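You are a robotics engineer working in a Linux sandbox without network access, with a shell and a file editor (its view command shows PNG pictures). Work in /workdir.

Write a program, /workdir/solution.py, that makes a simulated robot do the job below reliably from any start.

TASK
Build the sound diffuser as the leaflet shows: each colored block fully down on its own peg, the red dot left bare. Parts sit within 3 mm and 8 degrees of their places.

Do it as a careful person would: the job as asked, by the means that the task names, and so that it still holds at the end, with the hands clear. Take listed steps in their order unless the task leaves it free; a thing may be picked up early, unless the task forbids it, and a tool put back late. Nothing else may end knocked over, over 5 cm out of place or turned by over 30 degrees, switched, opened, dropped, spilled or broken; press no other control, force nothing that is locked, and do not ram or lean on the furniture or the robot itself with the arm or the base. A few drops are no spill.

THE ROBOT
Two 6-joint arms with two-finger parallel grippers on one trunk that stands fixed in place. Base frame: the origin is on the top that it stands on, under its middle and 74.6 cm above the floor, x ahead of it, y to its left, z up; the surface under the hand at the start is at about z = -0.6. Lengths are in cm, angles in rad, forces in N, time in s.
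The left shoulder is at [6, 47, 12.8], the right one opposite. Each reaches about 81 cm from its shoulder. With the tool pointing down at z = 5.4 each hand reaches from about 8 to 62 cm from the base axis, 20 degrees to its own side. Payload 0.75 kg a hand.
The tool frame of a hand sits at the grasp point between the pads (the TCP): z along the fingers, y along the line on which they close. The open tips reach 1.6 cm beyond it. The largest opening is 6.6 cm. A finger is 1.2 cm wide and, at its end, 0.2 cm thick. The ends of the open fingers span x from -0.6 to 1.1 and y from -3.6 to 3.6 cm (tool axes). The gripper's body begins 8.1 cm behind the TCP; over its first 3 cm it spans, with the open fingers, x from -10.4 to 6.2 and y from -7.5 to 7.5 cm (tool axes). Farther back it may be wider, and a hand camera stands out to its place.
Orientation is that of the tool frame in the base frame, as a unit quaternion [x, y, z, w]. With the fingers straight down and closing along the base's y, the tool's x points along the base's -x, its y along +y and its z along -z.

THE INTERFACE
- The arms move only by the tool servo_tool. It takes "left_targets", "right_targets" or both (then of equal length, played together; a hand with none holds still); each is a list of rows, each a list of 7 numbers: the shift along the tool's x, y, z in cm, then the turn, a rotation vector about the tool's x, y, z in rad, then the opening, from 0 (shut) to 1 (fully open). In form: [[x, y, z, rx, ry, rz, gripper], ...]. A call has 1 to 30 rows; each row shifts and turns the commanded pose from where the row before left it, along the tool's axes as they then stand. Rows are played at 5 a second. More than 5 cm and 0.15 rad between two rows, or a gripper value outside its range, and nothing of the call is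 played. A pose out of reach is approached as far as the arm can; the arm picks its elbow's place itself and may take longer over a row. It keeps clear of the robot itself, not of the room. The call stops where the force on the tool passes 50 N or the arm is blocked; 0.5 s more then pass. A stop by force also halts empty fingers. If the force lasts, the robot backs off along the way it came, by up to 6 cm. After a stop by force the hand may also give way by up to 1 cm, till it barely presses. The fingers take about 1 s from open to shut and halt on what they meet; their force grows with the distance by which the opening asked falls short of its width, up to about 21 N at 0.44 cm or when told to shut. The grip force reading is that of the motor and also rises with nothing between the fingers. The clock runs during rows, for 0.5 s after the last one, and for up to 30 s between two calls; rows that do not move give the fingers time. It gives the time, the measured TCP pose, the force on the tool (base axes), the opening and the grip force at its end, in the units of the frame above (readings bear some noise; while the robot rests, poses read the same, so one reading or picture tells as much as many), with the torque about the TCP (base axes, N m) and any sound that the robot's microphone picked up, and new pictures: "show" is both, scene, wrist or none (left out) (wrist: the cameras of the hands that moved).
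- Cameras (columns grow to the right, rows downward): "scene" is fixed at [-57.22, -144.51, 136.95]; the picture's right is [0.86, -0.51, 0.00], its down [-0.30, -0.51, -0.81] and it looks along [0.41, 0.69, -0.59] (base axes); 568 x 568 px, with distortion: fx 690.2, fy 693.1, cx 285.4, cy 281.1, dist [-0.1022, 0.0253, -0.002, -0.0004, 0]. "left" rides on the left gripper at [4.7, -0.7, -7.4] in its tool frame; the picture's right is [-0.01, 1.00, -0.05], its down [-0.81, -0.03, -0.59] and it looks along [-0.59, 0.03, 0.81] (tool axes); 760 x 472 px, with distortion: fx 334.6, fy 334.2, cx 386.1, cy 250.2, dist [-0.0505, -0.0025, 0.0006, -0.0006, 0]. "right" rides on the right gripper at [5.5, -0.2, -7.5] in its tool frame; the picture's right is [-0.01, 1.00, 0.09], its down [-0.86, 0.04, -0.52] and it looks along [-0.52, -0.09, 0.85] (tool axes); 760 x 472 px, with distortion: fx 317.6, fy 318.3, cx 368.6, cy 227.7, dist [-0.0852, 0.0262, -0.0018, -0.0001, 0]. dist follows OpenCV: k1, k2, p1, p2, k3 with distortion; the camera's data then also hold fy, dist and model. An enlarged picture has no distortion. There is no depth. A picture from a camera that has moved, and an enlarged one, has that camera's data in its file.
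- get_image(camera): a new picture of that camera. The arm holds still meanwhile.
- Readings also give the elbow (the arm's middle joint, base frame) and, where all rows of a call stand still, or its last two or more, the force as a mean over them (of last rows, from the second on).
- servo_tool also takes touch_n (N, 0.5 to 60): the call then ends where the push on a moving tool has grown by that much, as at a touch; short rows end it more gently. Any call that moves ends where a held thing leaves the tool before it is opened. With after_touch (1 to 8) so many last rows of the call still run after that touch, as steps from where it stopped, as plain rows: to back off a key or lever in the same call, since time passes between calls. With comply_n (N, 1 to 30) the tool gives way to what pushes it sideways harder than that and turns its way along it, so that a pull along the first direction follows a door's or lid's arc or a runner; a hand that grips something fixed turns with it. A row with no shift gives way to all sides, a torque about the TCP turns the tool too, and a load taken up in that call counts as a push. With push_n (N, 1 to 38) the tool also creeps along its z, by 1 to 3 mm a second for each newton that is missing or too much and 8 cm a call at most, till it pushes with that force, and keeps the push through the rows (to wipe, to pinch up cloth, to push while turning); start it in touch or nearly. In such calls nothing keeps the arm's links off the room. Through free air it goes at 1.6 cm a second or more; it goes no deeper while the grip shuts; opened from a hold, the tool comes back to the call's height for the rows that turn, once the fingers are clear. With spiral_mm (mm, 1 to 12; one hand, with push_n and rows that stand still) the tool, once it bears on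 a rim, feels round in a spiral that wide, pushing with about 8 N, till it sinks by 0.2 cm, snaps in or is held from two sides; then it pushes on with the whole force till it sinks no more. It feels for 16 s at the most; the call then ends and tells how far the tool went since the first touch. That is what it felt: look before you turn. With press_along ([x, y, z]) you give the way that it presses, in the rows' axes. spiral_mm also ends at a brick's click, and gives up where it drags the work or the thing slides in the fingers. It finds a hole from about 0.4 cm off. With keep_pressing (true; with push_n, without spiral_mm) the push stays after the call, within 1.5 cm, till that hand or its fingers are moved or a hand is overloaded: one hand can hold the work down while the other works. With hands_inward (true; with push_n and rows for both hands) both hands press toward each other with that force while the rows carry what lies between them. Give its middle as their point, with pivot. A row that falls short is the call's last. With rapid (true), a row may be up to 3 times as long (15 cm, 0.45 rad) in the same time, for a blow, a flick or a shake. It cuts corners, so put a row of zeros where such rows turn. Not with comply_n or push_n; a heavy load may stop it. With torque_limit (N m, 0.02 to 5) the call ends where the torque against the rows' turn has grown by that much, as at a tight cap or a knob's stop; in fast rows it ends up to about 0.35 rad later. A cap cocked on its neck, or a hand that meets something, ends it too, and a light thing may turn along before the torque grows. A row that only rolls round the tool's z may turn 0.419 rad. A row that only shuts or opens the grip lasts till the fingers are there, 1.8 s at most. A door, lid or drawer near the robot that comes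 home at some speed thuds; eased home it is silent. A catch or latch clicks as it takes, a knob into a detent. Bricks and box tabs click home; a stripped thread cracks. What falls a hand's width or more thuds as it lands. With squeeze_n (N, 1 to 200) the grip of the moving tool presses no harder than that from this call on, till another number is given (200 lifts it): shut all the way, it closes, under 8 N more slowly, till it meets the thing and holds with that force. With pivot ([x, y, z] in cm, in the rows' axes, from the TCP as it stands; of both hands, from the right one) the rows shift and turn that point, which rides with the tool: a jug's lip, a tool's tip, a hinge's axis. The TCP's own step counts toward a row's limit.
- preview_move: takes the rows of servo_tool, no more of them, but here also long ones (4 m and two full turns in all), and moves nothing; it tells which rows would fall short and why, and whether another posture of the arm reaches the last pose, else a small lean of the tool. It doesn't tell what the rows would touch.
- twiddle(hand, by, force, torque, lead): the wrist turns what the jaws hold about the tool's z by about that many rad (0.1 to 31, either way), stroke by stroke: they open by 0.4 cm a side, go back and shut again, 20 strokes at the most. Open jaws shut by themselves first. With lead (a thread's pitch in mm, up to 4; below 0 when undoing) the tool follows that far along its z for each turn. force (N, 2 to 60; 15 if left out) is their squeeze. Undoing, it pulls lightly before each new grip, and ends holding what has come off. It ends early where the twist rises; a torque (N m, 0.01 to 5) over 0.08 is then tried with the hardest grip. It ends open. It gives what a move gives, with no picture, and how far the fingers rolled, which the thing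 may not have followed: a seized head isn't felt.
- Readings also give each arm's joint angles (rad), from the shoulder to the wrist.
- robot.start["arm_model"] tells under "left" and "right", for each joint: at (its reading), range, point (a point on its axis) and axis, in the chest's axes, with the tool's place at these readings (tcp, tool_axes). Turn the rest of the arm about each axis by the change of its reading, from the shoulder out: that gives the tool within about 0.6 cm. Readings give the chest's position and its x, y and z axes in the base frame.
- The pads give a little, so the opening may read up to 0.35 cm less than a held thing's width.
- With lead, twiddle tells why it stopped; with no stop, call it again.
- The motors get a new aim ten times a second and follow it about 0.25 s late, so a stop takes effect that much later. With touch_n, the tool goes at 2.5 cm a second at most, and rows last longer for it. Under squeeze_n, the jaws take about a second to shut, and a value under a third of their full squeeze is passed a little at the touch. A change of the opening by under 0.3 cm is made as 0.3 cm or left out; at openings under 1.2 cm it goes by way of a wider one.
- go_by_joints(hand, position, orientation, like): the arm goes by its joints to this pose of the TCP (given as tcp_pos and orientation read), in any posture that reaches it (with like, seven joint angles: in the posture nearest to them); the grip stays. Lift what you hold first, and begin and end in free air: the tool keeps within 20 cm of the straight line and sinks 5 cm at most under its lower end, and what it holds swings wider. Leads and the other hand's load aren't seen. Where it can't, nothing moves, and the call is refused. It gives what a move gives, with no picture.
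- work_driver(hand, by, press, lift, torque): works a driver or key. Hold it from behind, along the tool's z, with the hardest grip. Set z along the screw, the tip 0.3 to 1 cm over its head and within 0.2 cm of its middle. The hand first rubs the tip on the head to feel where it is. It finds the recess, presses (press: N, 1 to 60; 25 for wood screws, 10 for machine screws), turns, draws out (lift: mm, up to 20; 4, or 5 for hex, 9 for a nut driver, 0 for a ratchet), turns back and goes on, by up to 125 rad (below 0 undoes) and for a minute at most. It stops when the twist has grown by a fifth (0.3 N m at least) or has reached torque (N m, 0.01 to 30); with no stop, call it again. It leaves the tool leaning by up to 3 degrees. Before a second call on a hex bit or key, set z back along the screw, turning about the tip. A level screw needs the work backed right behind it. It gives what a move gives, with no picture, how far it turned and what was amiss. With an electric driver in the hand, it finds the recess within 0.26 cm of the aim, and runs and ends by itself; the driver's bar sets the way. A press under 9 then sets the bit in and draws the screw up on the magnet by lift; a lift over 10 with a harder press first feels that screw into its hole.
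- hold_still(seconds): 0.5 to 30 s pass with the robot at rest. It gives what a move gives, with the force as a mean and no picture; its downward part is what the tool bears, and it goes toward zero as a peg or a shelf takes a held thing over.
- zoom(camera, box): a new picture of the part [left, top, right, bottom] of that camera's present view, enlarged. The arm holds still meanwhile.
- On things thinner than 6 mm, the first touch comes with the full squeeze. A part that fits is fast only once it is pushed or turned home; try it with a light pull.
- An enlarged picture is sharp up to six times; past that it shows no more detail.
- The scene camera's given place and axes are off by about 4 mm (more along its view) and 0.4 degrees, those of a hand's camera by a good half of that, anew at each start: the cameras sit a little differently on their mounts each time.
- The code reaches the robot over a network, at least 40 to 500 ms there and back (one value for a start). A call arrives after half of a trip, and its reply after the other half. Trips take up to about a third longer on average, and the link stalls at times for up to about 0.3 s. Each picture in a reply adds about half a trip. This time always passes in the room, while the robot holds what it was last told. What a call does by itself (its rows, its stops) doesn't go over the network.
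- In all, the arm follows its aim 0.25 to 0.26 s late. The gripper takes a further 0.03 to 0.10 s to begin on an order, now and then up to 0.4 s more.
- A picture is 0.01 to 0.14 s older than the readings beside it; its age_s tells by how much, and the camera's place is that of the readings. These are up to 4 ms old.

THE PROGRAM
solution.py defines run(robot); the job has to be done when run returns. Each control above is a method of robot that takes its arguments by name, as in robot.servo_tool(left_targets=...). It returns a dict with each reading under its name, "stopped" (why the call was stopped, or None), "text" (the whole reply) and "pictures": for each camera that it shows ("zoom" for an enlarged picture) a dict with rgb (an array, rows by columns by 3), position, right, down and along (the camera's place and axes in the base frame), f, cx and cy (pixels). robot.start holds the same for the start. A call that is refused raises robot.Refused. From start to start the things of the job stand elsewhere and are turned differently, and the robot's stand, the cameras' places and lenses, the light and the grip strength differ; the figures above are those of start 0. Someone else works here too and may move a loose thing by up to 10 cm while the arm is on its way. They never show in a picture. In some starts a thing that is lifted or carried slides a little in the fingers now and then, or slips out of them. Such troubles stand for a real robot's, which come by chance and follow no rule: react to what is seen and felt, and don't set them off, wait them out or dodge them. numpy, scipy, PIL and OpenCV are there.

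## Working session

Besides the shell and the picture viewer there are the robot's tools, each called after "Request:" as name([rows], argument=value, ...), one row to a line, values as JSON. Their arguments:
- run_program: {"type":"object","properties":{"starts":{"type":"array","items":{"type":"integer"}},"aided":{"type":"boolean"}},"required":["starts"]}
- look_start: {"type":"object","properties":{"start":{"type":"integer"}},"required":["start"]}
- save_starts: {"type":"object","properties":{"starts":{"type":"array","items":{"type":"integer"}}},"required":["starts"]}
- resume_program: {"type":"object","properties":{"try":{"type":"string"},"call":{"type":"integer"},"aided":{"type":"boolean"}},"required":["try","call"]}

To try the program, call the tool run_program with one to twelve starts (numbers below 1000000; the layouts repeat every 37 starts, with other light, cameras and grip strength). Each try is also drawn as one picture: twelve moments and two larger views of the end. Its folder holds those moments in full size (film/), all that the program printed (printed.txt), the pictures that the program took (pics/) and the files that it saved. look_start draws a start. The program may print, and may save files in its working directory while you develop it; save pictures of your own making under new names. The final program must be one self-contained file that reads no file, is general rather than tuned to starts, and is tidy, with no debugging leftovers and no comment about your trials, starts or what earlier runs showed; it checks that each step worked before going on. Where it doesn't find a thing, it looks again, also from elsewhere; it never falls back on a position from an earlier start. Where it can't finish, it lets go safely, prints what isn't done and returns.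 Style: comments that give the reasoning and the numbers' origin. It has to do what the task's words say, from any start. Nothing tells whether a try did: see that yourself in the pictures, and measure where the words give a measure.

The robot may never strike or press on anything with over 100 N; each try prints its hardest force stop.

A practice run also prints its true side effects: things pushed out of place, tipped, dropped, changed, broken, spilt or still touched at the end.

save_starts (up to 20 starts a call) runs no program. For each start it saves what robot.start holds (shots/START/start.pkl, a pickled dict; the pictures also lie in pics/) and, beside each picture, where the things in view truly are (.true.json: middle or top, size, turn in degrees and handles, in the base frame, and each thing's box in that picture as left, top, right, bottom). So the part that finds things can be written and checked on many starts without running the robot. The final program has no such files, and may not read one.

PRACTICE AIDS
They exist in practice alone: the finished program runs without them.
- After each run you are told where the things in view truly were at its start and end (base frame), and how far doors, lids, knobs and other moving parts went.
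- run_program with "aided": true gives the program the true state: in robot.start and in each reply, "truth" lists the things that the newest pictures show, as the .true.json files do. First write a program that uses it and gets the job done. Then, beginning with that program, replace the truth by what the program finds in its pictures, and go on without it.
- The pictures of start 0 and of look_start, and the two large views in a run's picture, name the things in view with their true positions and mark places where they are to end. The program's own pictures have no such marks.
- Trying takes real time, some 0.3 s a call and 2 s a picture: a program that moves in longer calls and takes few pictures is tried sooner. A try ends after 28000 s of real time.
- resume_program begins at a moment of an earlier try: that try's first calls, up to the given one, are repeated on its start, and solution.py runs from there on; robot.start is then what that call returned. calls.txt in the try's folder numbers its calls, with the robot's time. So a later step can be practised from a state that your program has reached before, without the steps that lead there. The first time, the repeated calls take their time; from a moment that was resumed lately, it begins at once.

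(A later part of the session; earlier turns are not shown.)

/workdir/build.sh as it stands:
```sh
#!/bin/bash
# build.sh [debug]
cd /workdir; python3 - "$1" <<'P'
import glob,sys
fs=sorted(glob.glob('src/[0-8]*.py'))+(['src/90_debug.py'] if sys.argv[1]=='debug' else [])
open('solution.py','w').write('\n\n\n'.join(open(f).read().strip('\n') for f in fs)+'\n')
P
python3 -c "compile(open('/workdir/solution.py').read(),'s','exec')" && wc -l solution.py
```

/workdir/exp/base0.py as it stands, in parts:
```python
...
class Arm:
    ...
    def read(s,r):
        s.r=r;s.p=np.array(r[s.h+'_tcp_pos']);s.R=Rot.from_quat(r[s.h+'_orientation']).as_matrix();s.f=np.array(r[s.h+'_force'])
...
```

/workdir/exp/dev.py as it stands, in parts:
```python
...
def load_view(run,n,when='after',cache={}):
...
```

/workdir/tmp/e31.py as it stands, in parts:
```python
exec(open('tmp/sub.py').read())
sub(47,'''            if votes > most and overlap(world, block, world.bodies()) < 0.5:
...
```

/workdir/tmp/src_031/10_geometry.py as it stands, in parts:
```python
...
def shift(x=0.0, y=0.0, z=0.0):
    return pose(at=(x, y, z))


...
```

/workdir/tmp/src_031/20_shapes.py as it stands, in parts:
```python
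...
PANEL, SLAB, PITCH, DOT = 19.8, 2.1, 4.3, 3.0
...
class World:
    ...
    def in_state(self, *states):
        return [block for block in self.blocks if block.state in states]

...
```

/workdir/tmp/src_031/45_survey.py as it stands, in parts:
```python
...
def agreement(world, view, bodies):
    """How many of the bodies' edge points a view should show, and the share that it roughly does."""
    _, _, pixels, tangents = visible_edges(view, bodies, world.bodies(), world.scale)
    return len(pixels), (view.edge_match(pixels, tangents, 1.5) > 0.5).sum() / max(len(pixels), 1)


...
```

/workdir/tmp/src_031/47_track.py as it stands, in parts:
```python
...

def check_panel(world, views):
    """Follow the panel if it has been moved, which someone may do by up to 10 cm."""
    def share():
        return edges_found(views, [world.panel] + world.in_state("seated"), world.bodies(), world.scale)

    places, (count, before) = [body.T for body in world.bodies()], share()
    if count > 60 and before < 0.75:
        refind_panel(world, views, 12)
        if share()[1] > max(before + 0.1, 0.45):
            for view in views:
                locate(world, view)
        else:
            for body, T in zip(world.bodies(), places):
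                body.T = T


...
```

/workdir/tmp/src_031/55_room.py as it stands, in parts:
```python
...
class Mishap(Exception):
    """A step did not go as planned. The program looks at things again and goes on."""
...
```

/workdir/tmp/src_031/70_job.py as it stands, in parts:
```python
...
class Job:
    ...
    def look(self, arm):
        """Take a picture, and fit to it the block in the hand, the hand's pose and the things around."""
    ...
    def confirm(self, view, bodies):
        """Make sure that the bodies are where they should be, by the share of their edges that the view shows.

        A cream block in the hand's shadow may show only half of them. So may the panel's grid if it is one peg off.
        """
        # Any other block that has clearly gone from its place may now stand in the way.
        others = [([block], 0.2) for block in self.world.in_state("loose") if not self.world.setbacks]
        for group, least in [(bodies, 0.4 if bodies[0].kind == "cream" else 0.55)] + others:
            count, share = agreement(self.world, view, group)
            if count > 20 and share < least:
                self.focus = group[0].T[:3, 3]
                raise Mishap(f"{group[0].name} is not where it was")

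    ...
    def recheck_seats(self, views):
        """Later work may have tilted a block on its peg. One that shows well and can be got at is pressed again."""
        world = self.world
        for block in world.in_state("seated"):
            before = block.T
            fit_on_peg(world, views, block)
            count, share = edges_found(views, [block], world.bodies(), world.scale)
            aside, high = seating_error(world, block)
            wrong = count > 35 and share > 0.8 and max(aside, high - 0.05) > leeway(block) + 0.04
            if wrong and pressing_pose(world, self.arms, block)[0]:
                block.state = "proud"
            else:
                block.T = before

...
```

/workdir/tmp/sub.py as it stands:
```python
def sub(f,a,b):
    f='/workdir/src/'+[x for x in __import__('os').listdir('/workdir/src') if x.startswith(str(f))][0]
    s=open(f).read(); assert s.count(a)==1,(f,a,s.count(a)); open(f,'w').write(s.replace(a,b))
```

```bash
cd /workdir && python3 - <<'E'
import glob,re,numpy as np
R=[]
for f in sorted(glob.glob('runs/02[5689]_*/trace.txt')+glob.glob('runs/03[01]_*/trace.txt')):
    first=False;k=0
    for l in open(f):
        if l.startswith('MOVE'): first=True;kind=l.split()[2];sh=False
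        if l.startswith('TESTSHOVE'): sh=True
        m=re.match(r'v(\d+) t\d+ agr (\d+)/(\S+) p (\d+)/(\S+?)/(\S+) .*off\[',l)
        if m: R.append((float(m[3]),int(m[2]),float(m[5]),int(m[4]),float(m[6]),kind,first,sh,f[5:-10],m[1]));first=False
for kind in('cream','orange','teal','brown'):
    a=np.array([r[:5] for r in R if r[5]==kind and not r[7]]);print(kind,len(a),np.percentile(a[:,0],[0,0.5,2,10,50]).round(2),np.percentile(a[:,2],[0,0.5,2,10,50]).round(2))
for r in sorted(r for r in R if r[5] in('cream','orange') and not r[7])[:10]: print(r)
print()
for r in R:
    if r[7] and r[6]: print(r)
E
grep -n "def agreement" -A12 src/*.py | cut -d- -f3-; grep -n "def refind_panel" -A32 src/*.py | cut -d- -f3-
```

```text
cream 566 [0.79 0.8  0.83 0.88 0.92] [0.61 0.66 0.77 0.85 0.92]
orange 713 [0.73 0.78 0.81 0.85 0.9 ] [0.56 0.64 0.69 0.78 0.88]
teal 952 [0.66 0.74 0.8  0.86 0.9 ] [0.37 0.48 0.59 0.74 0.87]
brown 934 [0.77 0.8  0.82 0.85 0.9 ] [0.   0.   0.   0.67 0.89]
(0.73, 485, 0.7, 119, 1.0, 'orange', False, False, '025_start1002', '81')
(0.77, 475, 0.75, 114, 1.0, 'orange', False, False, '025_start1002', '80')
(0.78, 294, 0.75, 106, 0.71, 'orange', False, False, '028_start1115', '92')
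(0.78, 294, 0.83, 106, 1.0, 'orange', False, False, '026_start1115', '83')
(0.78, 427, 0.79, 179, 1.0, 'orange', False, False, '025_start22', '56')
(0.78, 427, 0.79, 179, 1.0, 'orange', False, False, '025_start22', '58')
(0.78, 427, 0.8, 179, 1.0, 'orange', False, False, '025_start22', '59')
(0.79, 343, 0.67, 207, 1.0, 'cream', False, False, '025_start22', '38')
(0.79, 427, 0.79, 179, 1.0, 'orange', False, False, '025_start22', '57')
(0.79, 447, 0.77, 226, 1.0, 'cream', True, False, '025_start1002', '20')

(0.79, 458, 0.72, 292, 0.5, 'cream', True, True, '031_start1301', '25')
(0.61, 539, 0.07, 160, 0.25, 'orange', True, True, '031_start1329', '73')
src/45_survey.py:88:def agreement(world, view, bodies):
    """How many of the bodies' edge points a view should show, and the share that it roughly does."""
    _, _, pixels, tangents = visible_edges(view, bodies, world.bodies(), world.scale)
    return len(pixels), (view.edge_match(pixels, tangents, 1.5) > 0.5).sum() / max(len(pixels), 1)


def refind_panel(world, views, reach):
    """Move the panel and the blocks on its pegs, by up to `reach` cm, to where the views show them."""
    riders = [world.panel] + world.in_state("seated", "proud")
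    starts, centre = [body.T for body in riders], world.panel.T[:3, 3]
    pixels_per_cm = np.mean([view.focal[0] / norm(view.camera[:3, 3] - centre) for view in views])

    def move(step):
src/45_survey.py:94:def refind_panel(world, views, reach):
    """Move the panel and the blocks on its pegs, by up to `reach` cm, to where the views show them."""
    riders = [world.panel] + world.in_state("seated", "proud")
    starts, centre = [body.T for body in riders], world.panel.T[:3, 3]
    pixels_per_cm = np.mean([view.focal[0] / norm(view.camera[:3, 3] - centre) for view in views])

    def move(step):
        for body, T in zip(riders, starts):
            body.T = moved(starts[0], step) @ inverse(starts[0]) @ T
        screens = riders + world.in_state("held")
        return [visible_edges(view, riders, screens, world.scale, 1.2 * pixels_per_cm) for view in views]

    def merit(edges, steps, blur, every=1):
        return np.hstack([np.zeros((len(steps), 5))] + [
            view.edge_match(view.project(displaced(points[::every], -steps, centre)), tangents[::every], blur)
            for view, (_, points, _, tangents) in zip(views, edges)]).mean(1)

    # Shifts on a 5 mm grid are tried for turns that move the panel's rim by as much.
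    line, found = np.arange(-reach, reach + 0.1, 0.5), []
    shifts = np.array([(x, y, 0, 0, 0, 0) for x in line for y in line])
    for turn in np.outer(np.arange(-int(reach), int(reach) + 1), (0, 0, 0, 0, 0, 0.05)):
        merits = merit(move(turn), shifts, 0.3 * pixels_per_cm, every=len(views))
        found.append((merits.max(), turn + shifts[merits.argmax()]))
    step = max(found, key=lambda item: item[0])[1]
    edges, centre = move(step), centre + step[:3]
    move(step + climb(lambda steps, blur: merit(edges, steps, blur), np.diag(np.square((0.2, 0.2, 0, 0, 0, 0.02))),
                      (4, 3, 2, 1.5), tries=200))


def locate(world, view, searches=((1.2, 0), (2, 0), (3, 0))):
    """Find the pose that a view was taken from by the known things in it. Returns whether they fitted.

    Each search gives the doubt about that pose, as align() takes it, and how far the panel may have shifted.
```

```bash
cd /workdir && cat runs/0{17,25,26,27,28,29}_*/printed.txt | grep -i "looking again" | cut -c1-70 | sed 's/row [0-9]*/row N/' | sort | uniq -c | sort -rn; sed -n '/^def locate/,/^def /p' src/45_survey.py; cat > tmp/alias.py <<'E'
exec(open('/workdir/exp/dev.py').read())
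import re,random
def lead(world,view):
    riders=[world.panel]+world.in_state('seated');places=[b.T for b in riders];out={}
    for i,j in itertools.product(range(-2,3),repeat=2):
        s=shift(*places[0][:3,:2]@(i,j)*PITCH*world.scale)
        for b,T in zip(riders,places): b.T=s@T
        out[i,j]=agreement(world,view,riders)
    for b,T in zip(riders,places): b.T=T
    own=out.pop((0,0));k=max(out,key=lambda k:out[k][0]*(out[k][1]-.5));k2=max(out,key=lambda k:out[k][1])
    return own,k,out[k],k2,out[k2]
w,v=load_view('031_start1301',25);t=time.time();print(lead(w,v),time.time()-t)
L=[]
for f in sorted(glob.glob('runs/02[89]_*/trace.txt')+glob.glob('runs/025_start1002/trace.txt')+glob.glob('runs/025_start22/trace.txt')):
    for l in open(f):
        if l.startswith('MOVE'): first=True
        m=re.match(r'v(\d+) .*off\[',l)
        if m and first:
            first=False
            try: w,v=load_view(f[5:-10],int(m[1]))
            except Exception as e: continue
            r=lead(w,v);L.append((round(r[4][1]-r[0][1],2),r[0][0],r[4][0],f[5:-10],m[1]))
print(len(L));print(*sorted(L)[-6:],sep='\n')
E
python3 tmp/alias.py
```

```text
      7 Looking again: the cream block is not where it was
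      4 Looking again: the arm was held up
      4 Looking again: stopped in row N (left hand): the held thing left the t
      3 Looking again: the orange block is not where it was
      2 Looking again: stopped in row N (right hand): the held thing left the 
      1 Looking again: the brown block is not where it was
      1 Looking again: the block has not stayed on its peg
      1 Looking again: one of the teal blocks is missing
def locate(world, view, searches=((1.2, 0), (2, 0), (3, 0))):
    """Find the pose that a view was taken from by the known things in it. Returns whether they fitted.

    Each search gives the doubt about that pose, as align() takes it, and how far the panel may have shifted.
    """
    view.eye.move_on(view.reading)
    places, trials = [body.T for body in world.bodies()], []

    def restore(tool, poses):
        view.tool = tool
        for body, T in zip(world.bodies(), poses):
            body.T = T

    for doubt, reach in searches:
        if reach:
            refind_panel(world, [view], reach)
        align(world, view, doubt)
        fitted = adjust(world, [view], (4, 3, 2))[view.eye]
        count, share = agreement(world, view, world.landmarks())
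        # The pegs repeat, so a shifted panel is believed only if all else on it fits as well.
        sound = count >= 25 and (share > 0.75 or not reach)
        trials.append((share * sound, view.tool, [body.T for body in world.bodies()], fitted))
        restore(view.eye.true_pose(view.reading), places)
        if share > 0.75 or count < 25:
            break
    share, tool, poses, fitted = max(trials, key=lambda trial: trial[0])
    if share > 0.55:
        restore(tool, poses)
        view.eye.learn(*fitted)
    return share > 0.55


def map_clutter(world, views):
((311, np.float64(0.6784565916398714)), (0, 1), (303, np.float64(0.9141914191419142)), (0, 1), (303, np.float64(0.9141914191419142))) 0.07850027084350586
215
(np.float64(-0.09), 279, 216, '028_start1131', '28')
(np.float64(-0.04), 155, 100, '029_start1102', '37')
(np.float64(-0.04), 239, 218, '029_start1107', '20')
(np.float64(-0.04), 314, 223, '029_start1102', '20')
(np.float64(-0.02), 161, 86, '025_start1002', '27')
(np.float64(-0.02), 271, 254, '029_start1135', '20')
```

```bash
cd /workdir && cat > tmp/e32.py <<'E'
exec(open('tmp/sub.py').read())
sub(47,'''def check_panel(world, views):''','''def recount_pegs(world, view):
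    """A panel that was moved by whole pitches still fits most edges. Follow it if so, and return whether it was."""
    def move(pitches):
        for body, T in zip(riders, places):
            body.T = shift(*places[0][:3, :2] @ pitches * PITCH * world.scale) @ T

    riders = [world.panel] + world.in_state("seated")
    places, merits = [body.T for body in riders], {}
    for pitches in itertools.product(range(-2, 3), repeat=2):
        move(pitches)
        count, share = agreement(world, view, riders)
        # The rim and one row of pegs are a quarter of the edges. Another place has to gain about half of that.
        merits[pitches] = (share - 0.12) * (count > 100) if any(pitches) else share + 1e-3
    best = max(merits, key=merits.get)
    move(best)
    return any(best)


def check_panel(world, views):''')
sub(70,'''        world = self.world
        self.confirm(self.look(move.arm), [world.panel] + world.in_state("seated"))
''','''        world, view = self.world, self.look(move.arm)
        if recount_pegs(world, view):
            raise Mishap("the panel has been moved")
        self.confirm(view, [world.panel] + world.in_state("seated"))
''')
sub(70,'''        A cream block in the hand's shadow may show only half of them. So may the panel's grid if it is one peg off.
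''','''        A cream block in the hand's shadow may show only half of them.
''')
E
python3 tmp/e32.py; cat > tmp/alias2.py <<'E'
exec(open('/workdir/exp/dev.py').read())
import re
n=0
for f in sorted(glob.glob('runs/'+sys.argv[1]+'/trace.txt')):
    for l in open(f):
        m=re.match(r'v(\d+) .*off\[',l)
        if m:
            w,v=load_view(f[5:-10],int(m[1]));n+=1
            if recount_pegs(w,v): print(f,m[1],flush=True)
print(n)
E
(OMP_NUM_THREADS=1 timeout 560 python3 tmp/alias2.py '031_*' & OMP_NUM_THREADS=1 timeout 560 python3 tmp/alias2.py '02[89]_*'; wait)
```

```text
runs/031_start1301/trace.txt 25
runs/031_start1301/trace.txt 26
runs/031_start1301/trace.txt 27
473
995
```

```bash
cd /workdir && cat src/00_head.py src/10_geometry.py; sed -n '/^class View/,$p' src/30_view.py; sed -n 110,135p src/20_shapes.py
```

```text
"""Builds the sound diffuser: each block goes onto the peg that the leaflet's chart gives its colour.

1. Both hand cameras look over the table. Edge models of the panel, the blocks and the chart are fitted to the pictures.
2. The blocks are set in the leaflet's order: cream, orange, teal, brown. The motors' readings are some degrees off,
   so each block is lined up by pictures that show it together with the panel.
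3. Each block is pushed home, measured, and pressed with the finger tips for as long as it stands proud or leans.
4. When a thing has slipped or been moved, the table is looked over again and the work goes on from there.

Lengths are in cm, angles in rad and forces in N. Poses are in the base frame unless something else is said.
"""

import itertools
from collections import namedtuple

import cv2
import numpy as np
from numpy.linalg import norm
from scipy import ndimage
from scipy.spatial.transform import Rotation

# ---------------------------------------------------------------- poses (4 x 4 matrices)

UP = np.array([0.0, 0.0, 1.0])
DOWNWARD = np.diag([-1.0, 1.0, -1.0])     # the tool's axes with the fingers straight down


def pose(turn=(0, 0, 0), at=(0, 0, 0)):
    """Pose from a rotation (matrix or vector) and a position."""
    T = np.eye(4)
    turn = np.asarray(turn, float)
    T[:3, :3] = turn if turn.ndim == 2 else cv2.Rodrigues(turn)[0]
    T[:3, 3] = at
    return T


def shift(x=0.0, y=0.0, z=0.0):
    return pose(at=(x, y, z))


def inverse(T):
    return pose(T[:3, :3].T, -T[:3, :3].T @ T[:3, 3])


def apply(T, points):
    return np.asarray(points) @ T[:3, :3].T + T[:3, 3]


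def difference(A, B):
    """Shift and rotation vector, in the outer axes, that lead from pose B to pose A."""
    return np.r_[A[:3, 3] - B[:3, 3], Rotation.from_matrix(A[:3, :3] @ B[:3, :3].T).as_rotvec()]


def moved(T, step):
    """The pose T after a step as difference() gives it."""
    return pose(pose(step[3:])[:3, :3] @ T[:3, :3], T[:3, 3] + step[:3])


def yaw_of(T):
    return np.arctan2(T[1, 0], T[0, 0])


def wrap(angle, period=2 * np.pi):
    return (angle + period / 2) % period - period / 2


def unit(v):
    return v / (norm(v, axis=-1, keepdims=True) + 1e-12)


def box_distance(points, T, half):
    """Distance to a box with that pose and those half sizes; negative inside."""
    beyond = abs(apply(inverse(T), points)) - half
    return norm(np.maximum(beyond, 0), axis=-1) + np.minimum(beyond.max(-1), 0)
class View:
    """One picture of a hand's camera, with what is believed about the pose it was taken from."""

    def __init__(self, picture, reading, opening, eye):
        self.reading, self.opening, self.eye, self.tool = reading, opening, eye, eye.true_pose(reading)
        self.focal = np.array([picture["f"], picture.get("fy", picture["f"])])
        self.centre = np.array([picture["cx"], picture["cy"]])
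        self.lens = np.array(picture.get("dist", np.zeros(5)))
        # The lens polynomial folds over far off the axis; it is used only as far as it keeps rising.
        r = np.linspace(0, 3, 301)
        bent = r * (1 + self.lens[0] * r ** 2 + self.lens[1] * r ** 4)
        rising = np.cumprod(np.gradient(bent, r) > 0.15) > 0
        self.radii, self.bent_radii = r[rising], bent[rising]
        self.image = cv2.GaussianBlur(np.asarray(picture["rgb"], np.float32), (0, 0), 0.7)
        self.size = np.array(self.image.shape[1::-1])
        self._map_edges()

    @property
    def camera(self):
        return self.tool @ self.eye.mount

    def project(self, points, camera=None):
        q = apply(inverse(self.camera if camera is None else camera), points)
        x, y = np.moveaxis(q[..., :2] / np.maximum(q[..., 2:], 0.05), -1, 0)
        k1, k2, p1, p2 = self.lens[:4]
        r2 = np.minimum(x * x + y * y, self.radii[-1] ** 2)
        gain = 1 + k1 * r2 + k2 * r2 * r2 + np.clip(2 * (p1 * y + p2 * x), -0.05, 0.05)
        return np.stack([x * gain + p2 * r2, y * gain + p1 * r2], -1) * self.focal + self.centre

    def rays(self, pixels):
        bent = (np.asarray(pixels) - self.centre) / self.focal
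        flat = unit(bent) * np.interp(norm(bent, axis=-1, keepdims=True), self.bent_radii, self.radii)
        return unit(np.concatenate([flat, np.ones_like(flat[..., :1])], -1)) @ self.camera[:3, :3].T

    def at_height(self, pixels, z):
        rays, origin = self.rays(pixels), self.camera[:3, 3]
        return origin + rays * ((z - origin[2]) / np.minimum(rays[..., 2], -0.02))[..., None]

    def index(self, pixels):
        """Row and column indices; pixels outside the picture land on its rim, which counts as blind."""
        pixels = np.clip(np.round(pixels), 0, self.size - 1).astype(int)
        return pixels[..., 1], pixels[..., 0]

    def _map_edges(self):
        """Thin colour edges, and for twelve directions the distance to the nearest edge running that way."""
        image = cv2.GaussianBlur(self.image, (0, 0), 0.8)
        gx, gy = cv2.Sobel(image, -1, 1, 0), cv2.Sobel(image, -1, 0, 1)
        xx, yy, xy = (gx * gx).sum(2), (gy * gy).sum(2), (gx * gy).sum(2)
        across = np.arctan2(2 * xy, xx - yy) / 2
        strength = 500 * np.sqrt(xx + yy) / (image.mean(2) + 60)
        grain = max(np.median(strength), 20)         # most pixels are plain, so the median is the grain
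        slopes = [(strength * part(across)).astype(np.int16) for part in (np.cos, np.sin)]
        # Cream on the table stands out as little as shadows do, so fainter edges count where a model expects one.
        self.edges, faint = (cv2.Canny(*slopes, low * grain, high * grain, L2gradient=True) > 0
                             for low, high in ((2.5, 5), (2.1, 3.4)))
        self.edge_angles = (across + np.pi / 2).astype(np.float16)
        self.distances = np.empty((12, *self.edges.shape), np.uint8)      # in fifths of a pixel
        for k in range(12):
            others = np.ones(self.edges.shape, np.uint8)
            others[faint] = abs(wrap(self.edge_angles[faint] - k * np.pi / 12, np.pi)) > 0.3
            self.distances[k] = np.minimum(5.2 * cv2.distanceTransform(others, cv2.DIST_L2, 3), 255)

    def edge_match(self, pixels, tangents, spread):
        """Near 1 where an edge runs along the tangent within `spread` pixels, else near 0."""
        k = np.round(np.arctan2(tangents[..., 1], tangents[..., 0]) * 12 / np.pi).astype(int) % 12
        inside = ((pixels > 0) & (pixels < self.size - 1)).all(-1)
        return inside * np.exp(-0.5 * (self.distances[(k, *self.index(pixels))] / 5 / spread) ** 2)

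    def nearest_edges(self, pixels, tangents, reach):
        """Sub-pixel offset of the likeliest edge across each tangent (NaN for none), and the normals."""
        normals = tangents[:, ::-1] * (-1, 1)
        if not len(pixels):
            return np.zeros(0), normals
        steps = np.arange(-reach - 1, reach + 1.1, 0.5)
        lines = pixels[:, None] + steps[:, None] * normals[:, None]
        profile = np.mean([cv2.remap(self.image, (lines + along * tangents[:, None]).astype(np.float32), None,
                                     cv2.INTER_CUBIC, borderMode=cv2.BORDER_REPLICATE)
                           for along in (-2.4, -0.8, 0.8, 2.4)], axis=0)
        slope = norm(profile[:, 2:] - profile[:, :-2], axis=2)
        before, peak, after, steps = slope[:, :-2], slope[:, 1:-1], slope[:, 2:], steps[2:-2]
        # Ripples beside a strong edge come from the camera's sharpening and are no edges.
        floor = np.maximum(2.5, 0.2 * slope.max(1, keepdims=True))
        merit = ((peak > before) & (peak >= after) & (peak > floor)) * np.sqrt(peak) * np.exp(-2 * (steps / reach) ** 2)
        best = np.arange(len(pixels)), merit.argmax(1)
        offset = steps[best[1]] + 0.25 * (before - after)[best] / np.minimum((before - 2 * peak + after)[best], -1e-6)
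        return np.where(merit[best] > 0, offset, np.nan), normals

    def prepare(self):
        """Mark what the fingers hide, and sort the pixels into generous, overlapping colour classes."""
        rows, columns = np.indices(self.edges.shape)
        rim = np.hypot(columns - self.centre[0], rows - self.centre[1]) > 0.97 * self.bent_radii[-1] * self.focal[0]
        rim[[0, -1]] = rim[:, [0, -1]] = True
        fingers = np.zeros(self.edges.shape, np.uint8)
        for way in (-1, 1):
            corners = np.vstack([(2.9, way * (self.opening / 2 + 2.5), -4.6), finger_outline(self.opening, way)])
            ring = self.project(np.linspace(corners[:-1], corners[1:], 8, axis=1).reshape(-1, 3), self.eye.mount)
            beyond = [6 * ring[-1] - 5 * ring[-8], self.centre + (3000 * way, 3000), 3 * ring[0] - 2 * ring[15]]
            cv2.fillPoly(fingers, [np.vstack([ring, beyond]).astype(np.int32)], 1)
        self.rim, self.blind = grown(rim, 4), grown(rim | fingers, 4)
        self.classes = colour_classes(cv2.GaussianBlur(self.image, (0, 0), 1.0) / self.eye.white)

    def misses(self, points, at):
        """Which points, at those indices, lie outside the picture or behind a finger. Those between the jaws show."""
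        beside = abs((points - self.tool[:3, 3]) @ self.tool[:3, 1]) > self.opening / 2 + 0.35
        return self.rim[at] | self.blind[at] & beside

    def silhouette(self, bodies, scale):
        mask = np.zeros(self.edges.shape, np.uint8)
        for body in bodies:
            shape, (centre, half) = body.shape, body.shape.boxes[0]
            points = np.vstack([shape.sample(np.ceil(shape.lengths).astype(int))[0], centre + CORNERS * half])
            points = apply(body.T, points * scale)
            points = points[(points - self.camera[:3, 3]) @ self.camera[:3, 2] > 1]
            if len(points):
                cv2.fillConvexPoly(mask, cv2.convexHull(np.round(self.project(points)).astype(np.int32)), 1)
        return mask > 0

    def expected(self, bodies, scale):
        """For each pixel, how far off the nearest of the bodies is, and its colour's number (else the table's)."""
        depths, colours = np.full(self.edges.shape, np.inf), np.full(self.edges.shape, COLOURS.index("pale"))
        for body in bodies:
            at, (T, half) = np.nonzero(self.silhouette([body], scale)), body.box(scale)
            rays = self.rays(np.c_[at[1], at[0]]) @ T[:3, :3] + 1e-9
            enter = ((-np.sign(rays) * half - apply(inverse(T), self.camera[:3, 3])) / rays).max(1)
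            colours[at] = np.where(enter < depths[at], body.shape.spot_colours[0], colours[at])
            depths[at] = np.minimum(enter, depths[at])
        return depths, colours


def grown(mask, pixels):
    disc = cv2.getStructuringElement(cv2.MORPH_ELLIPSE, (2 * pixels + 1,) * 2)
    return cv2.dilate(mask.astype(np.uint8), disc) > 0


def blobs(mask, least):
    """The pixels (column, row) of each patch of the mask with at least that area, the largest first."""
    _, labels, stats, _ = cv2.connectedComponentsWithStats(grown(~grown(~mask, 2), 2).astype(np.uint8))
    order = [i for i in np.argsort(-stats[:, 4]) if i and stats[i, 4] >= least]
    return [np.argwhere(labels == i)[:, ::-1] for i in order]


def colour_classes(relative):
    """Masks in the order of COLOURS, from colours divided by the table's, which cancels the light's tint.

    The bounds are in log ratios and lie just outside the clusters that the things' pixels form. They lean
    on red against green, which changes least with hue and light. Cream can't be told from the table by colour.
    """
    r, g, b = np.moveaxis(np.log(relative + 0.04), -1, 0)
    reddish, yellowish, light = r - g, g - b, np.maximum(r, g)
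    warm = reddish + yellowish
    return np.array([
        (yellowish > -0.15) & (yellowish < 0.45) & (abs(reddish) < 0.22) & (light > -0.9),
        (reddish > 0.26 - 0.22 * np.minimum(light, 0)) & (yellowish > 0.05) & (light > -1.2),
        reddish < -0.25,
        (reddish > 0.13) & (reddish < 0.65) & (light < np.minimum(0.25 - 1.4 * reddish, -0.12)) & (yellowish > -0.06),
        (reddish > 0.01) & (reddish < 0.4) & (warm > 0.07) & (light > -0.8),
        (reddish > 0.6) & (yellowish < 3 * (reddish - 0.55)) & (light > -0.6),
        (abs(reddish) < 0.15) & (abs(yellowish) < 0.22) & (light > -1.0),
        warm > 0.2])


def camera_pose(picture):
    axes = Rotation.from_matrix(np.c_[picture["right"], picture["down"], picture["along"]])
    return pose(axes.as_matrix(), picture["position"])


class Eye:
    """A hand's camera: how it sits on the tool, and how the tool's true pose differs from its reading.

    A Kalman filter learns that difference from the pictures. Most of it is an offset in each joint.
    The last six states hold what is left at the present posture; they fade as the arm moves on.
    """

    # Spreads in cm and rad: joint offsets, offsets fixed in the base and in the tool, and the local rest.
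    LOCAL = np.array([0.07] * 3 + [0.0025] * 3)
    SPREAD = np.r_[0.012, 0.005, 0.007, 0.04, 0.025, 0.05, [0.18] * 3, [0.003] * 3, [0.07] * 3, [0.004] * 3, LOCAL]
    PLAY = np.array([0.025] * 3 + [0.001] * 3)    # from one picture to the next

    def __init__(self, drive, picture):
        self.drive, self.pictures = drive, 1
        self.mount = self.given_mount = inverse(drive.reading) @ camera_pose(picture)
        self.white, self.posture = None, drive.linkage.joints(drive.reading)
        self.offsets = np.zeros(6)                # the joint offsets about which the model is linear
        self.forget()

    def forget(self):
        self.state, self.covariance = np.zeros(24), np.diag(self.SPREAD ** 2)

    def view(self):
        drive = self.drive
        picture = drive.robot.get_image(camera=drive.side)["pictures"][drive.side]
        # The tool's readings are noisy, so the mount that they give is averaged over all pictures.
        self.pictures += 1
        change = difference(inverse(drive.reading) @ camera_pose(picture), self.given_mount)
        self.given_mount = moved(self.given_mount, change / self.pictures)
        return View(picture, camera_pose(picture) @ inverse(self.given_mount), drive.width, self)

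    def set_up(self, views):
        """Correct the mount by the outline of the hand's own fingers, and take the table's colour as white."""
        lines = np.array([np.linspace(outline[i], outline[i + 1], 14)[1:-1] for i in (0, 2, 3)
                          for outline in (finger_outline(views[0].opening, way) for way in (-1, 1))])
        points, runs = lines.reshape(-1, 3), np.gradient(lines, axis=1).reshape(-1, 3)
        given, lens = self.mount, views[0]
        spread = np.array([0.2, 0.2, 0.25, 0.004, 0.004, 0.008])   # the mounts' stated error
        tangents = unit(lens.project(points + 0.01 * runs, given) - lens.project(points, given))

        def merit(steps, blur):
            pixels = lens.project(displaced(points, steps, given[:3, 3]), given)
            return np.mean([view.edge_match(pixels, tangents, blur).sum(1) for view in views], axis=0)

        step = climb(merit, np.diag(spread ** 2), (10, 7, 5, 3, 2))
        for reach in (4, 3, 2):
            pixels = lens.project(points, moved(given, step))
            found = [view.nearest_edges(pixels, tangents, reach) for view in views]
            offsets, normals = np.ma.median(np.ma.masked_invalid([f[0] for f in found]), axis=0), found[0][1]
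            usable = ((pixels > 4) & (pixels < lens.size - 5)).all(1)
            weights = usable / np.hypot(0.4, offsets.filled(1e3))
            slopes = np.stack([((lens.project(points, moved(given, step + 1e-4 * d)) - pixels) * normals).sum(1) / 1e-4
                               for d in np.eye(6)], 1)
            step += np.linalg.lstsq(np.vstack([slopes * weights[:, None], np.diag(1 / spread)]),
                                    np.r_[offsets.filled(0) * weights, -step / spread], rcond=None)[0]
        self.mount = moved(given, step)
        # Most of what lies ahead of the fingers is table: its colour is the mode of those pixels.
        shades = np.log(np.vstack([view.image[:view.size[1] // 3:6, ::6].reshape(-1, 3) for view in views]) + 1)
        mode = np.median(shades, axis=0)
        for window in (0.15, 0.1, 0.07, 0.05):
            off = shades - mode
            mode = np.median(shades[(np.ptp(off, axis=1) < window) & (off[:, 1] > -0.4)], axis=0)
        self.white = np.exp(mode).astype(np.float32)

    def _model(self, reading):
        """Matrix and constant that turn the filter's state into the pose error at a reading."""
        linkage = self.drive.linkage
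        q = linkage.joints(reading)
        (axes, origins), tool = linkage.axes(q + self.offsets), linkage.tool(q + self.offsets)
        joints = np.vstack([np.cross(axes, tool[:3, 3] - origins).T, axes.T])
        return (np.hstack([joints, np.eye(6), np.kron(np.eye(2), tool[:3, :3]), np.eye(6)]),
                difference(tool, linkage.tool(q)) - joints @ self.offsets)

    def _kept(self, reading):
        return np.r_[np.ones(18), [np.exp(-norm(self.drive.linkage.joints(reading) - self.posture) / 1.5)] * 6]

    def move_on(self, reading):
        kept = self._kept(reading)
        self.state = self.state * kept
        self.covariance = self.covariance * np.outer(kept, kept) + np.diag((1 - kept ** 2) * self.SPREAD ** 2)
        self.posture = self.drive.linkage.joints(reading)

    def true_pose(self, reading):
        matrix, constant = self._model(reading)
        return moved(reading, matrix @ (self.state * self._kept(reading)) + constant)

    def reading_for(self, T):
        """What the motors read when the tool truly is at T."""
        reading = T
        for _ in range(4):
            reading = moved(reading, difference(T, self.true_pose(reading)))
        return reading

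    def expect(self, views):
        """Model matrix, mean and covariance of the pose errors of several views together."""
        matrix, constant = (np.concatenate(part) for part in zip(*(self._model(view.reading) for view in views)))
        own = np.tile(self.PLAY if len(views) == 1 else self.LOCAL, len(views))
        return matrix, matrix @ self.state + constant, matrix @ self.covariance @ matrix.T + np.diag(own ** 2)

    def learn(self, views, covariance):
        """Take in the views' fitted poses, whose errors are known to within that covariance."""
        matrix, mean, before = self.expect(views)
        gain = self.covariance @ matrix.T @ np.linalg.inv(before)
        self.state = self.state + gain @ (np.concatenate([difference(v.tool, v.reading) for v in views]) - mean)
        self.covariance = self.covariance - gain @ (before - covariance) @ gain.T
        self.covariance, self.offsets = (self.covariance + self.covariance.T) / 2, self.state[:6]


def displaced(points, steps, pivot):
    """Where the points seem to go when the camera makes each of the small steps about the pivot."""
    return points - steps[:, None, :3] - np.cross(steps[:, None, 3:], points - pivot)


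def climb(merit, covariance, blurs, tries=500):
    """Cross-entropy search for the step with the best merit(steps, blur), as the blur narrows."""
    random, best = np.random.default_rng(0), np.zeros(len(covariance))
    for blur in blurs:
        steps = np.vstack([best, random.multivariate_normal(best, covariance, tries, check_valid="ignore")])
        elite = steps[np.argsort(-merit(steps, blur))[:tries // 15]]
        best, covariance = elite[:4].mean(0), 1.3 * np.cov(elite.T)
    return best
    return (outline + (0, opening / 2, 0)) * (1, way, 1)


SHAPES = {colour: block_shape(colour) for colour in HEIGHT} | {
    "panel": panel_shape(), "chart": chart_shape(),
    "hole": Shape([(HOLE * SQUARE[i - 1], HOLE * SQUARE[i], -UP, -UP) for i in range(4)])}


class Body:
    """A thing at a pose.

    A block's state is 'loose' (upright on the table), 'askew' (lying anyhow), 'held',
    'proud' (on its peg, but not known to be fully down) or 'seated'.
    """

    def __init__(self, kind, T, state="loose"):
        self.kind, self.shape, self.T, self.state = kind, SHAPES[kind], T, state
        self.cell, self.presses = None, 0      # the peg that it is on, and how often it was pressed there
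        self.hole_known, self.hemmed_in = True, False

    @property
    def name(self):
        return f"the {self.kind} block" if self.kind in HEIGHT else f"the {self.kind}"

    def middle(self, scale):
        return apply(self.T, self.shape.boxes[0, 0] * scale)
```

```bash
cd /workdir && cat src/40_find.py; sed -n '1,86p' src/45_survey.py; sed -n '/^def map_clutter/,$p' src/45_survey.py
```

```text
# ---------------------------------------------------------------- finding things

def rate(view, shape, poses, scale, blur, depths=np.inf):
    """How well a shape at each of many poses fits the picture's edges and colours (1 at best).

    Parts farther off than the pixels' depths are hidden by other things, and earn a little whatever shows there.
    """
    def hidden(places, at):
        behind = norm(places - view.camera[:3, 3], axis=-1) > np.broadcast_to(depths, view.blind.shape)[at]
        return view.misses(places, at) | behind

    points, runs, first, second = shape.sample(np.round(shape.lengths / 1.5).astype(int))
    ratings = []
    for some in np.array_split(poses, len(poses) * len(points) // 200000 + 1):
        turns, places = np.swapaxes(some[:, :3, :3], 1, 2), some[:, None, :3, 3]
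        eyes = (view.camera[:3, 3] - places) @ some[:, :3, :3]
        shown, outline = facing(points * scale - eyes, first, second)
        weights = shown * 1.0 + outline
        placed = points * scale @ turns + places
        pixels = view.project(placed)
        match = view.edge_match(pixels, view.project(placed + 0.05 * runs @ turns) - pixels, blur)
        edges = (weights * np.where(hidden(placed, view.index(pixels)), 0.35, match)).sum(1) / (weights.sum(1) + 1e-9)
        spots = shape.spot_places[:, 0] * scale
        weights = np.maximum((unit(eyes - spots) * shape.spot_places[:, 1]).sum(2), 0)
        placed = spots @ turns + places
        at = view.index(view.project(placed))
        match = np.where(hidden(placed, at), 0.5, view.classes[(shape.spot_colours, *at)])
        ratings.append(0.6 * edges + 0.4 * (weights * match).sum(1) / (weights.sum(1) + 1e-9))
    return np.concatenate(ratings)


def poses_through(turns, anchor, places):
    """Poses with the given rotations that put the thing's point `anchor` at the given places."""
    poses = np.tile(np.eye(4), (len(turns), 1, 1))
    poses[:, :3, :3] = turns.as_matrix()
    poses[:, :3, 3] = places - turns.apply(anchor)
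    return poses


def stepped(T, anchor, steps):
    """The pose T after each of many steps, which turn it about its point `anchor`."""
    turns = Rotation.from_rotvec(steps[:, 3:]) * Rotation.from_matrix(T[:3, :3])
    return poses_through(turns, anchor, apply(T, anchor) + steps[:, :3])


def best_pose(views, shape, guesses, scale, spread, anchor, depths=None, keep=3):
    """Refine the best few guesses by steps of that spread about the anchor. Returns rating and pose."""
    def merit(poses, blur):
        return np.mean([rate(view, shape, poses, scale, blur, own)
                        for view, own in zip(views, depths or itertools.repeat(np.inf))], axis=0)

    refined = []
    for guess in guesses[np.argsort(-merit(guesses, 4))[:keep]]:
        step = climb(lambda steps, blur: merit(stepped(guess, anchor, steps), blur),
                     np.diag(np.square(spread)), (4, 3, 2, 1.5), tries=60 * np.count_nonzero(spread))
        refined.append(stepped(guess, anchor, step[None])[0])
    ratings = merit(np.array(refined), 1.5)
    return ratings.max(), refined[ratings.argmax()]


def red_dots(view):
    """For each round red patch, the way from the camera to where a dot of the kit's size would look like it."""
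    dots = []
    for pixels in blobs(view.classes[COLOURS.index("red")] & ~view.blind, 40):
        rays = view.rays(pixels)
        narrow, wide = 4 * np.sqrt(np.linalg.eigvalsh(np.cov(rays.T))[1:])   # a disc's diameter is 4 sigma
        filled = len(pixels) / (4 * np.pi * np.sqrt(np.linalg.det(np.cov(pixels.T))))
        if filled > 0.95 and narrow > 0.5 * wide and wide < 0.3:
            dots.append(unit(rays.mean(0)) * DOT / wide)
    return dots


def find_flat(view, kind, guesses, scale, anchor):
    """The panel or its chart near the best of the guessed poses, free in all six axes. Returns merit and body."""
    rating, T = best_pose([view], SHAPES[kind], guesses, scale, (0.3, 0.3, 0.5, 0.06, 0.06, 0.04), anchor, keep=2)
    body = Body(kind, T)
    if rating < 0.5:
        return 0, body
    fit_body([view], body, [body], scale, (5, 5, 5, 0.3, 0.3, 0.3), (4, 3, 2, 2))
    count, share, coloured = evidence(view, body, [body], scale)
    return count * (share - 0.5) * (share > 0.65 and coloured > 0.8), body


def find_panel(view):
    """The panel, taken to be of the nominal size, in any turn about a red dot."""
    anchor, turns = cell_place(DOT_CELL, SLAB), Rotation.from_euler("z", np.linspace(0, 2 * np.pi, 720)[:, None])
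    stretch, origin = np.random.default_rng(0).normal(1, 0.05, (len(turns), 1)), view.camera[:3, 3]
    found = [find_flat(view, "panel", poses_through(turns, anchor, origin + way * stretch), 1, anchor)
             for way in red_dots(view) if abs((origin + way)[2] - SLAB) < 9]
    return max(found, key=lambda item: item[0], default=(0, None))


def find_chart(view, table):
    """The chart, tried with each of its squares on each teal patch. The leaflet stands facing the robot."""
    random, count, guesses = np.random.default_rng(0), 40 * len(CELLS), []
    for pixels in blobs(view.classes[COLOURS.index("teal")] & ~view.blind, 40):
        turns = Rotation.from_euler("ZXZ", random.normal((-np.pi / 2, LEAFLET_LEAN, 0), (0.08, 0.03, 0.01), (count, 3)))
        squares = np.array([cell_place(cell) for cell in CELLS] * 40) * CHART_SCALE
        heights = table + (squares[:, 1] - SHEET[0, 1] * CHART_SCALE) * np.sin(LEAFLET_LEAN)
        places = view.at_height(pixels.mean(0), heights + random.normal(0, 1.5, count))
        side = np.sqrt(len(pixels)) / view.focal[0] * (places.mean(0) - view.camera[:3, 3]) @ view.camera[:3, 2]
        if 0.5 < side / (BLOCK * CHART_SCALE) < 1.6 and 40 < places[:, 0].mean() < 90:
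            guesses.append(poses_through(turns, squares, places))
    return find_flat(view, "chart", np.vstack(guesses), CHART_SCALE, np.zeros(3)) if guesses else (0, None)


def chart_shades(world, view, chart):
    """Log colours of the chart's squares against the paper round it. Those behind a finger or a block are masked."""
    def shades(points):
        at = view.index(view.project(apply(chart.T, np.array(points) * CHART_SCALE)))
        return np.where(hidden[at][..., None], np.nan, view.image[at])

    hidden = view.blind | grown(view.silhouette(world.blocks, world.scale), 2)
    paper = np.ma.median(np.ma.masked_invalid(shades([s[0] for s in chart.shape.spots if s[2] == "pale"])), axis=0)
    patch = np.array([(x, y, 0) for x, y in itertools.product((-0.5, 0, 0.5), repeat=2)])
    squares = np.ma.masked_invalid(np.median(shades([cell_place(cell) + patch for cell in CELLS]), axis=1))
    return np.ma.log(squares.reshape(4, 4, 3) / paper + 0.04)


def read_leaflet(world, views):
    """The colour for each peg and the box that the leaflet fills, or None if the chart wasn't seen clearly."""
    found = sorted(((*find_chart(view, world.table), view) for view in views), key=lambda item: -item[0])
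    found = [(view, chart) for merit, chart, view in found[:5] if merit > max(30, 0.5 * found[0][0])]
    if not found:
        return None
    shades = np.ma.median(np.ma.stack([chart_shades(world, view, chart) for view, chart in found]), axis=0)
    if np.ma.is_masked(shades):
        return None
    # The drawing is turned till its reddest corner lies where the panel has the dot.
    shades = max((np.rot90(shades.data, k) for k in range(4)), key=lambda logs: logs[DOT_CELL] @ (3, -4, 1))
    plan, rest = {}, PEG_CELLS
    # Teal is the least red, of the others cream is the brightest in blue, and orange is brighter than brown.
    for colour, trait in (("teal", (-1, 1, 0)), ("cream", (0, 0, 1)), ("orange", (1, 0, 0))):
        rest, count = sorted(rest, key=lambda cell: -shades[cell] @ trait), COUNT[colour]
        if (shades[rest[count - 1]] - shades[rest[count]]) @ trait < 0.15:
            return None
        plan, rest = plan | dict.fromkeys(rest[:count], colour), rest[count:]
    # One picture leaves the sheet's distance open; it follows from its lower edge standing on the table.
    view, chart = found[0]
    origin, foot = view.camera[:3, 3], apply(chart.T, (0, SHEET[0, 1] * CHART_SCALE, 0))
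    stretch = (world.table - origin[2]) / (foot - origin)[2]
    middle = origin + (apply(chart.T, SHEET.mean(0) * CHART_SCALE) - origin) * stretch
    box = pose(chart.T[:3, :3], middle), np.ptp(SHEET, axis=0) / 2 * CHART_SCALE * stretch
    return plan | dict.fromkeys(rest, "brown"), box


def block_guesses(world, view, colour, seeds, lying):
    """Poses of a block on the table that put the middle of one of its upper edges on a seed pixel's edge."""
    width, height = BLOCK * world.scale, (BLOCK if lying else HEIGHT[colour]) * world.scale
    pixels, angles = np.argwhere(seeds)[::2, ::-1], view.edge_angles[seeds][::2]
    places = view.at_height(pixels, world.table + height)
    runs = unit(view.at_height(pixels + np.c_[np.cos(angles), np.sin(angles)], world.table + height) - places)
    places, runs = np.vstack([places, places]), np.vstack([runs, -runs])
    middles = places + np.cross(UP, runs) * width / 2 - UP * height / 2
    near = within_reach(middles) & (norm(middles[:, :2] - view.camera[:2, 3], axis=1) < 40)
    if not near.any():
        return np.zeros((0, 4, 4))
    angles = np.c_[np.arctan2(runs[near, 1], runs[near, 0]), np.full(near.sum(), lying * np.pi / 2)]
    return poses_through(Rotation.from_euler("ZY", angles), SHAPES[colour].boxes[0, 0] * world.scale, middles[near])


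def find_blocks(world, view, colour, lying=False):
    """Blocks of that colour in the picture that the world doesn't hold yet, as (merit, body), the best first."""
    shape, scale, found = SHAPES[colour], world.scale, []
    covered = grown(view.silhouette(world.blocks, scale), 2)
    seeds = view.edges & grown(~grown(~view.classes[COLOURS.index(colour)], 2), 5) & ~covered & ~view.blind
    if colour == "cream":        # the panel's wood may pass for cream
        seeds &= ~view.silhouette([world.panel], scale)
    guesses, depths = block_guesses(world, view, colour, seeds, lying), np.where(covered, 0, np.inf)
    ratings = rate(view, shape, guesses, scale, 2.5, depths) if len(guesses) else np.zeros(1)
    for _ in range(7):
        if ratings.max() < 0.62:
            break
        guess = guesses[ratings.argmax()]
        ratings[norm(guesses[:, :3, 3] - guess[:3, 3], axis=1) < 2.5] = 0
        rating, T = best_pose([view], shape, guess[None], scale, (0.15, 0.15, 0, 0, 0, 0.06), np.zeros(3), [depths])
        body, screens = Body(colour, T, "askew" if lying else "loose"), world.bodies() + [other for _, other in found]
        fit_body([view], body, screens, scale, SLACK["loose"] * (5, 5, 1, 1, 1, 5), (3, 2, 2))
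        count, share, coloured = evidence(view, body, screens, scale)
        if rating > 0.62 and count >= 14 and share > 0.65 and coloured > 0.7:
            found.append((rating, body))
    return sorted(found, key=lambda item: -item[0])


def within_reach(places):
    """The part of the table that the arms can work on: between and ahead of their stands."""
    return (places[..., 0] > -6) & (places[..., 0] < 74) & (abs(places[..., 1]) < 60)
# ---------------------------------------------------------------- mapping the table

TABLE_GUESS = -0.45    # the robot stands up to 1 cm above the work; refined with the kit's size


def found_world(views):
    """A world with the panel alone, and the views that show it, with their poses set by it."""
    sightings = []
    for view in views:
        view.tool = view.reading
        merit, panel = find_panel(view)
        if merit > 30:
            sightings.append((view, inverse(view.camera) @ panel.T, panel.T))
    # The leaflet pictures the panel too; the real one is that on which most views agree.
    sightings = max(([other for other in sightings if norm(difference(other[2], T) * (1, 1, 1, 15, 15, 15)) < 8]
                     for _, _, T in sightings), key=len, default=[])
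    if not sightings:
        return None, []
    world, T = World(), sightings[0][2]
    world.panel = Body("panel", pose(yaw_of(T) * UP, (*T[:2, 3], TABLE_GUESS)))
    world.scale = np.median([(view.camera[2, 3] - TABLE_GUESS) / inverse(seen)[2, 3] for view, seen, _ in sightings])
    for view, seen, _ in sightings:
        view.tool = world.panel.T @ inverse(view.eye.mount @ pose(seen[:3, :3], seen[:3, 3] * world.scale))
    return world, [view for view, _, _ in sightings]


def refit(world, views):
    """Fit everything to all the views at once, and let the eyes learn their pose errors afresh from that."""
    for view in views:
        view.eye.forget()
    for eye, fitted in adjust(world, views, (4, 3, 3, 2), surveying=True).items():
        eye.learn(*fitted)


def support(world, views, block):
    """Edge points by which the views speak for a block, less those by which they speak against it."""
    votes = []
    for view in views:
        count, share, coloured = evidence(view, block, world.bodies(), world.scale)
        votes.append(count * ((share - 0.5) if not coloured < 0.6 else -0.5))
    return sum(votes)


def add_blocks(world, view, views):
    """Add the blocks newly found in one view, unless the other views deny them."""
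    for colour in reversed(HEIGHT):
        for _, block in find_blocks(world, view, colour):
            if has_room(world, block) and support(world, views, block) > 5:
                world.blocks.append(block)


def has_room(world, block):
    middle = block.middle(world.scale)
    beside = abs(apply(inverse(world.panel.T), middle)[:2]).max() > (PANEL / 2 + 1.5) * world.scale
    return beside and all(norm((middle - other.middle(world.scale))[:2]) > 0.9 * BLOCK * world.scale
                          for other in world.blocks if other is not block and other.state != "held")


def map_table(views):
    """The world that the views show (None without a panel), and the views that could be tied to it."""
    world, placed = found_world(views)
    if not placed:
        return None, []
    refit(world, placed)
    for view in placed:
        add_blocks(world, view, placed)
    refit(world, placed)
    # Each further view is tied to what is known by then, the one that shows most of it first.
    waiting = [view for view in views if view not in placed]
    while waiting:
        view = max(waiting, key=lambda v: len(visible_edges(v, world.bodies(), [], world.scale, spacing=12)[0]))
        waiting.remove(view)
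        if locate(world, view):
            placed.append(view)
            add_blocks(world, view, placed)
    refit(world, placed)
    world.blocks = [block for block in world.blocks if support(world, placed, block) > 8]
    for view in placed:
        if any(world.missing(colour) > 0 for colour in COUNT):
            add_blocks(world, view, placed)
    world.blocks.sort(key=lambda block: -support(world, placed, block))
    world.blocks = [block for colour, count in COUNT.items()
                    for block in [other for other in world.blocks if other.kind == colour][:count]]
    refit(world, placed)
    return world, placed

def map_clutter(world, views):
    """On a 1 cm grid, the distance to things that are not of the kit: places that hardly any view sees through."""
    grid = np.moveaxis(np.indices((72, 108, 14)), 0, -1) + CLUTTER_ORIGIN
    points = grid.reshape(-1, 3)
    taken, free = np.zeros((2, len(points)))
    for view in views:
        kit = view.silhouette(world.bodies(), world.scale)
        known = grown(kit, 4) | view.blind
        # White things have the table's colour, but their edges give them away; the gaps between are closed.
        strange = (view.edges | ~view.classes[COLOURS.index("pale")]) & ~known
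        strange = ~grown(~grown(strange, 15), 14) & ~known
        clear = ~strange & ~grown(known, 5) | kit & ~view.classes[COLOURS.index("pale")]
        shown, at = unhidden(view, points, world.blocks, world.scale), view.index(view.project(points))
        taken, free = taken + (shown & strange[at]), free + (shown & clear[at])
    solid = ((taken >= 2) & (taken > 4 * free)).reshape(grid.shape[:3])
    # Higher up, too few views overlap to clear the air: there only what goes on from below counts.
    solid[..., 7:] = np.cumprod(solid[..., 7:], axis=2)
    solid = np.cumsum(solid[..., ::-1], axis=2)[..., ::-1] > 0
    # What is lower than 4 cm or narrower than 2 cm is a shadow. Things of known shape need no such rough outline.
    solid &= solid[..., 3:4] & (box_distance(grid, *world.fixtures[0]) > 6)
    for body in world.bodies():
        solid &= box_distance(grid[..., :1, :], *body.box(world.scale)) > 1
    solid = ndimage.binary_opening(solid, np.ones((2, 2, 1)))
    return ndimage.distance_transform_edt(~np.pad(solid, ((0, 0), (0, 0), (0, 5))))
```

```bash
cd /workdir && cp -r src tmp/src_032 && ./build.sh && grep -c "DEBUG\|pickle\|open(\|truth" solution.py; awk 'length>120' solution.py | wc -l; md5sum solution.py; cat tmp/paste.py
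```

```text
2374 solution.py
0
0
4c10743d0bf117f41ee2499cabaa0137  solution.py
"""stdin lines: name | px py pz yaw | x y z yaw ... (15 blocks in the order cream x4, orange x4, teal x4, brown x3)"""
import sys,numpy as np
sys.path.insert(0,'/workdir/tmp');from chk import judge
K=['cream']*4+['orange']*4+['teal']*4+['brown']*3
for l in sys.stdin:
    if '|' not in l: continue
    n,p,b=l.split('|');p=np.array(p.split(),float);b=np.array(b.replace(';',' ').split(),float).reshape(-1,4)
    judge(n,p[:3],p[3],[(k,x[:3],int(abs((x[3]-p[3]+45)%90-45))) for k,x in zip(K,b)])
```

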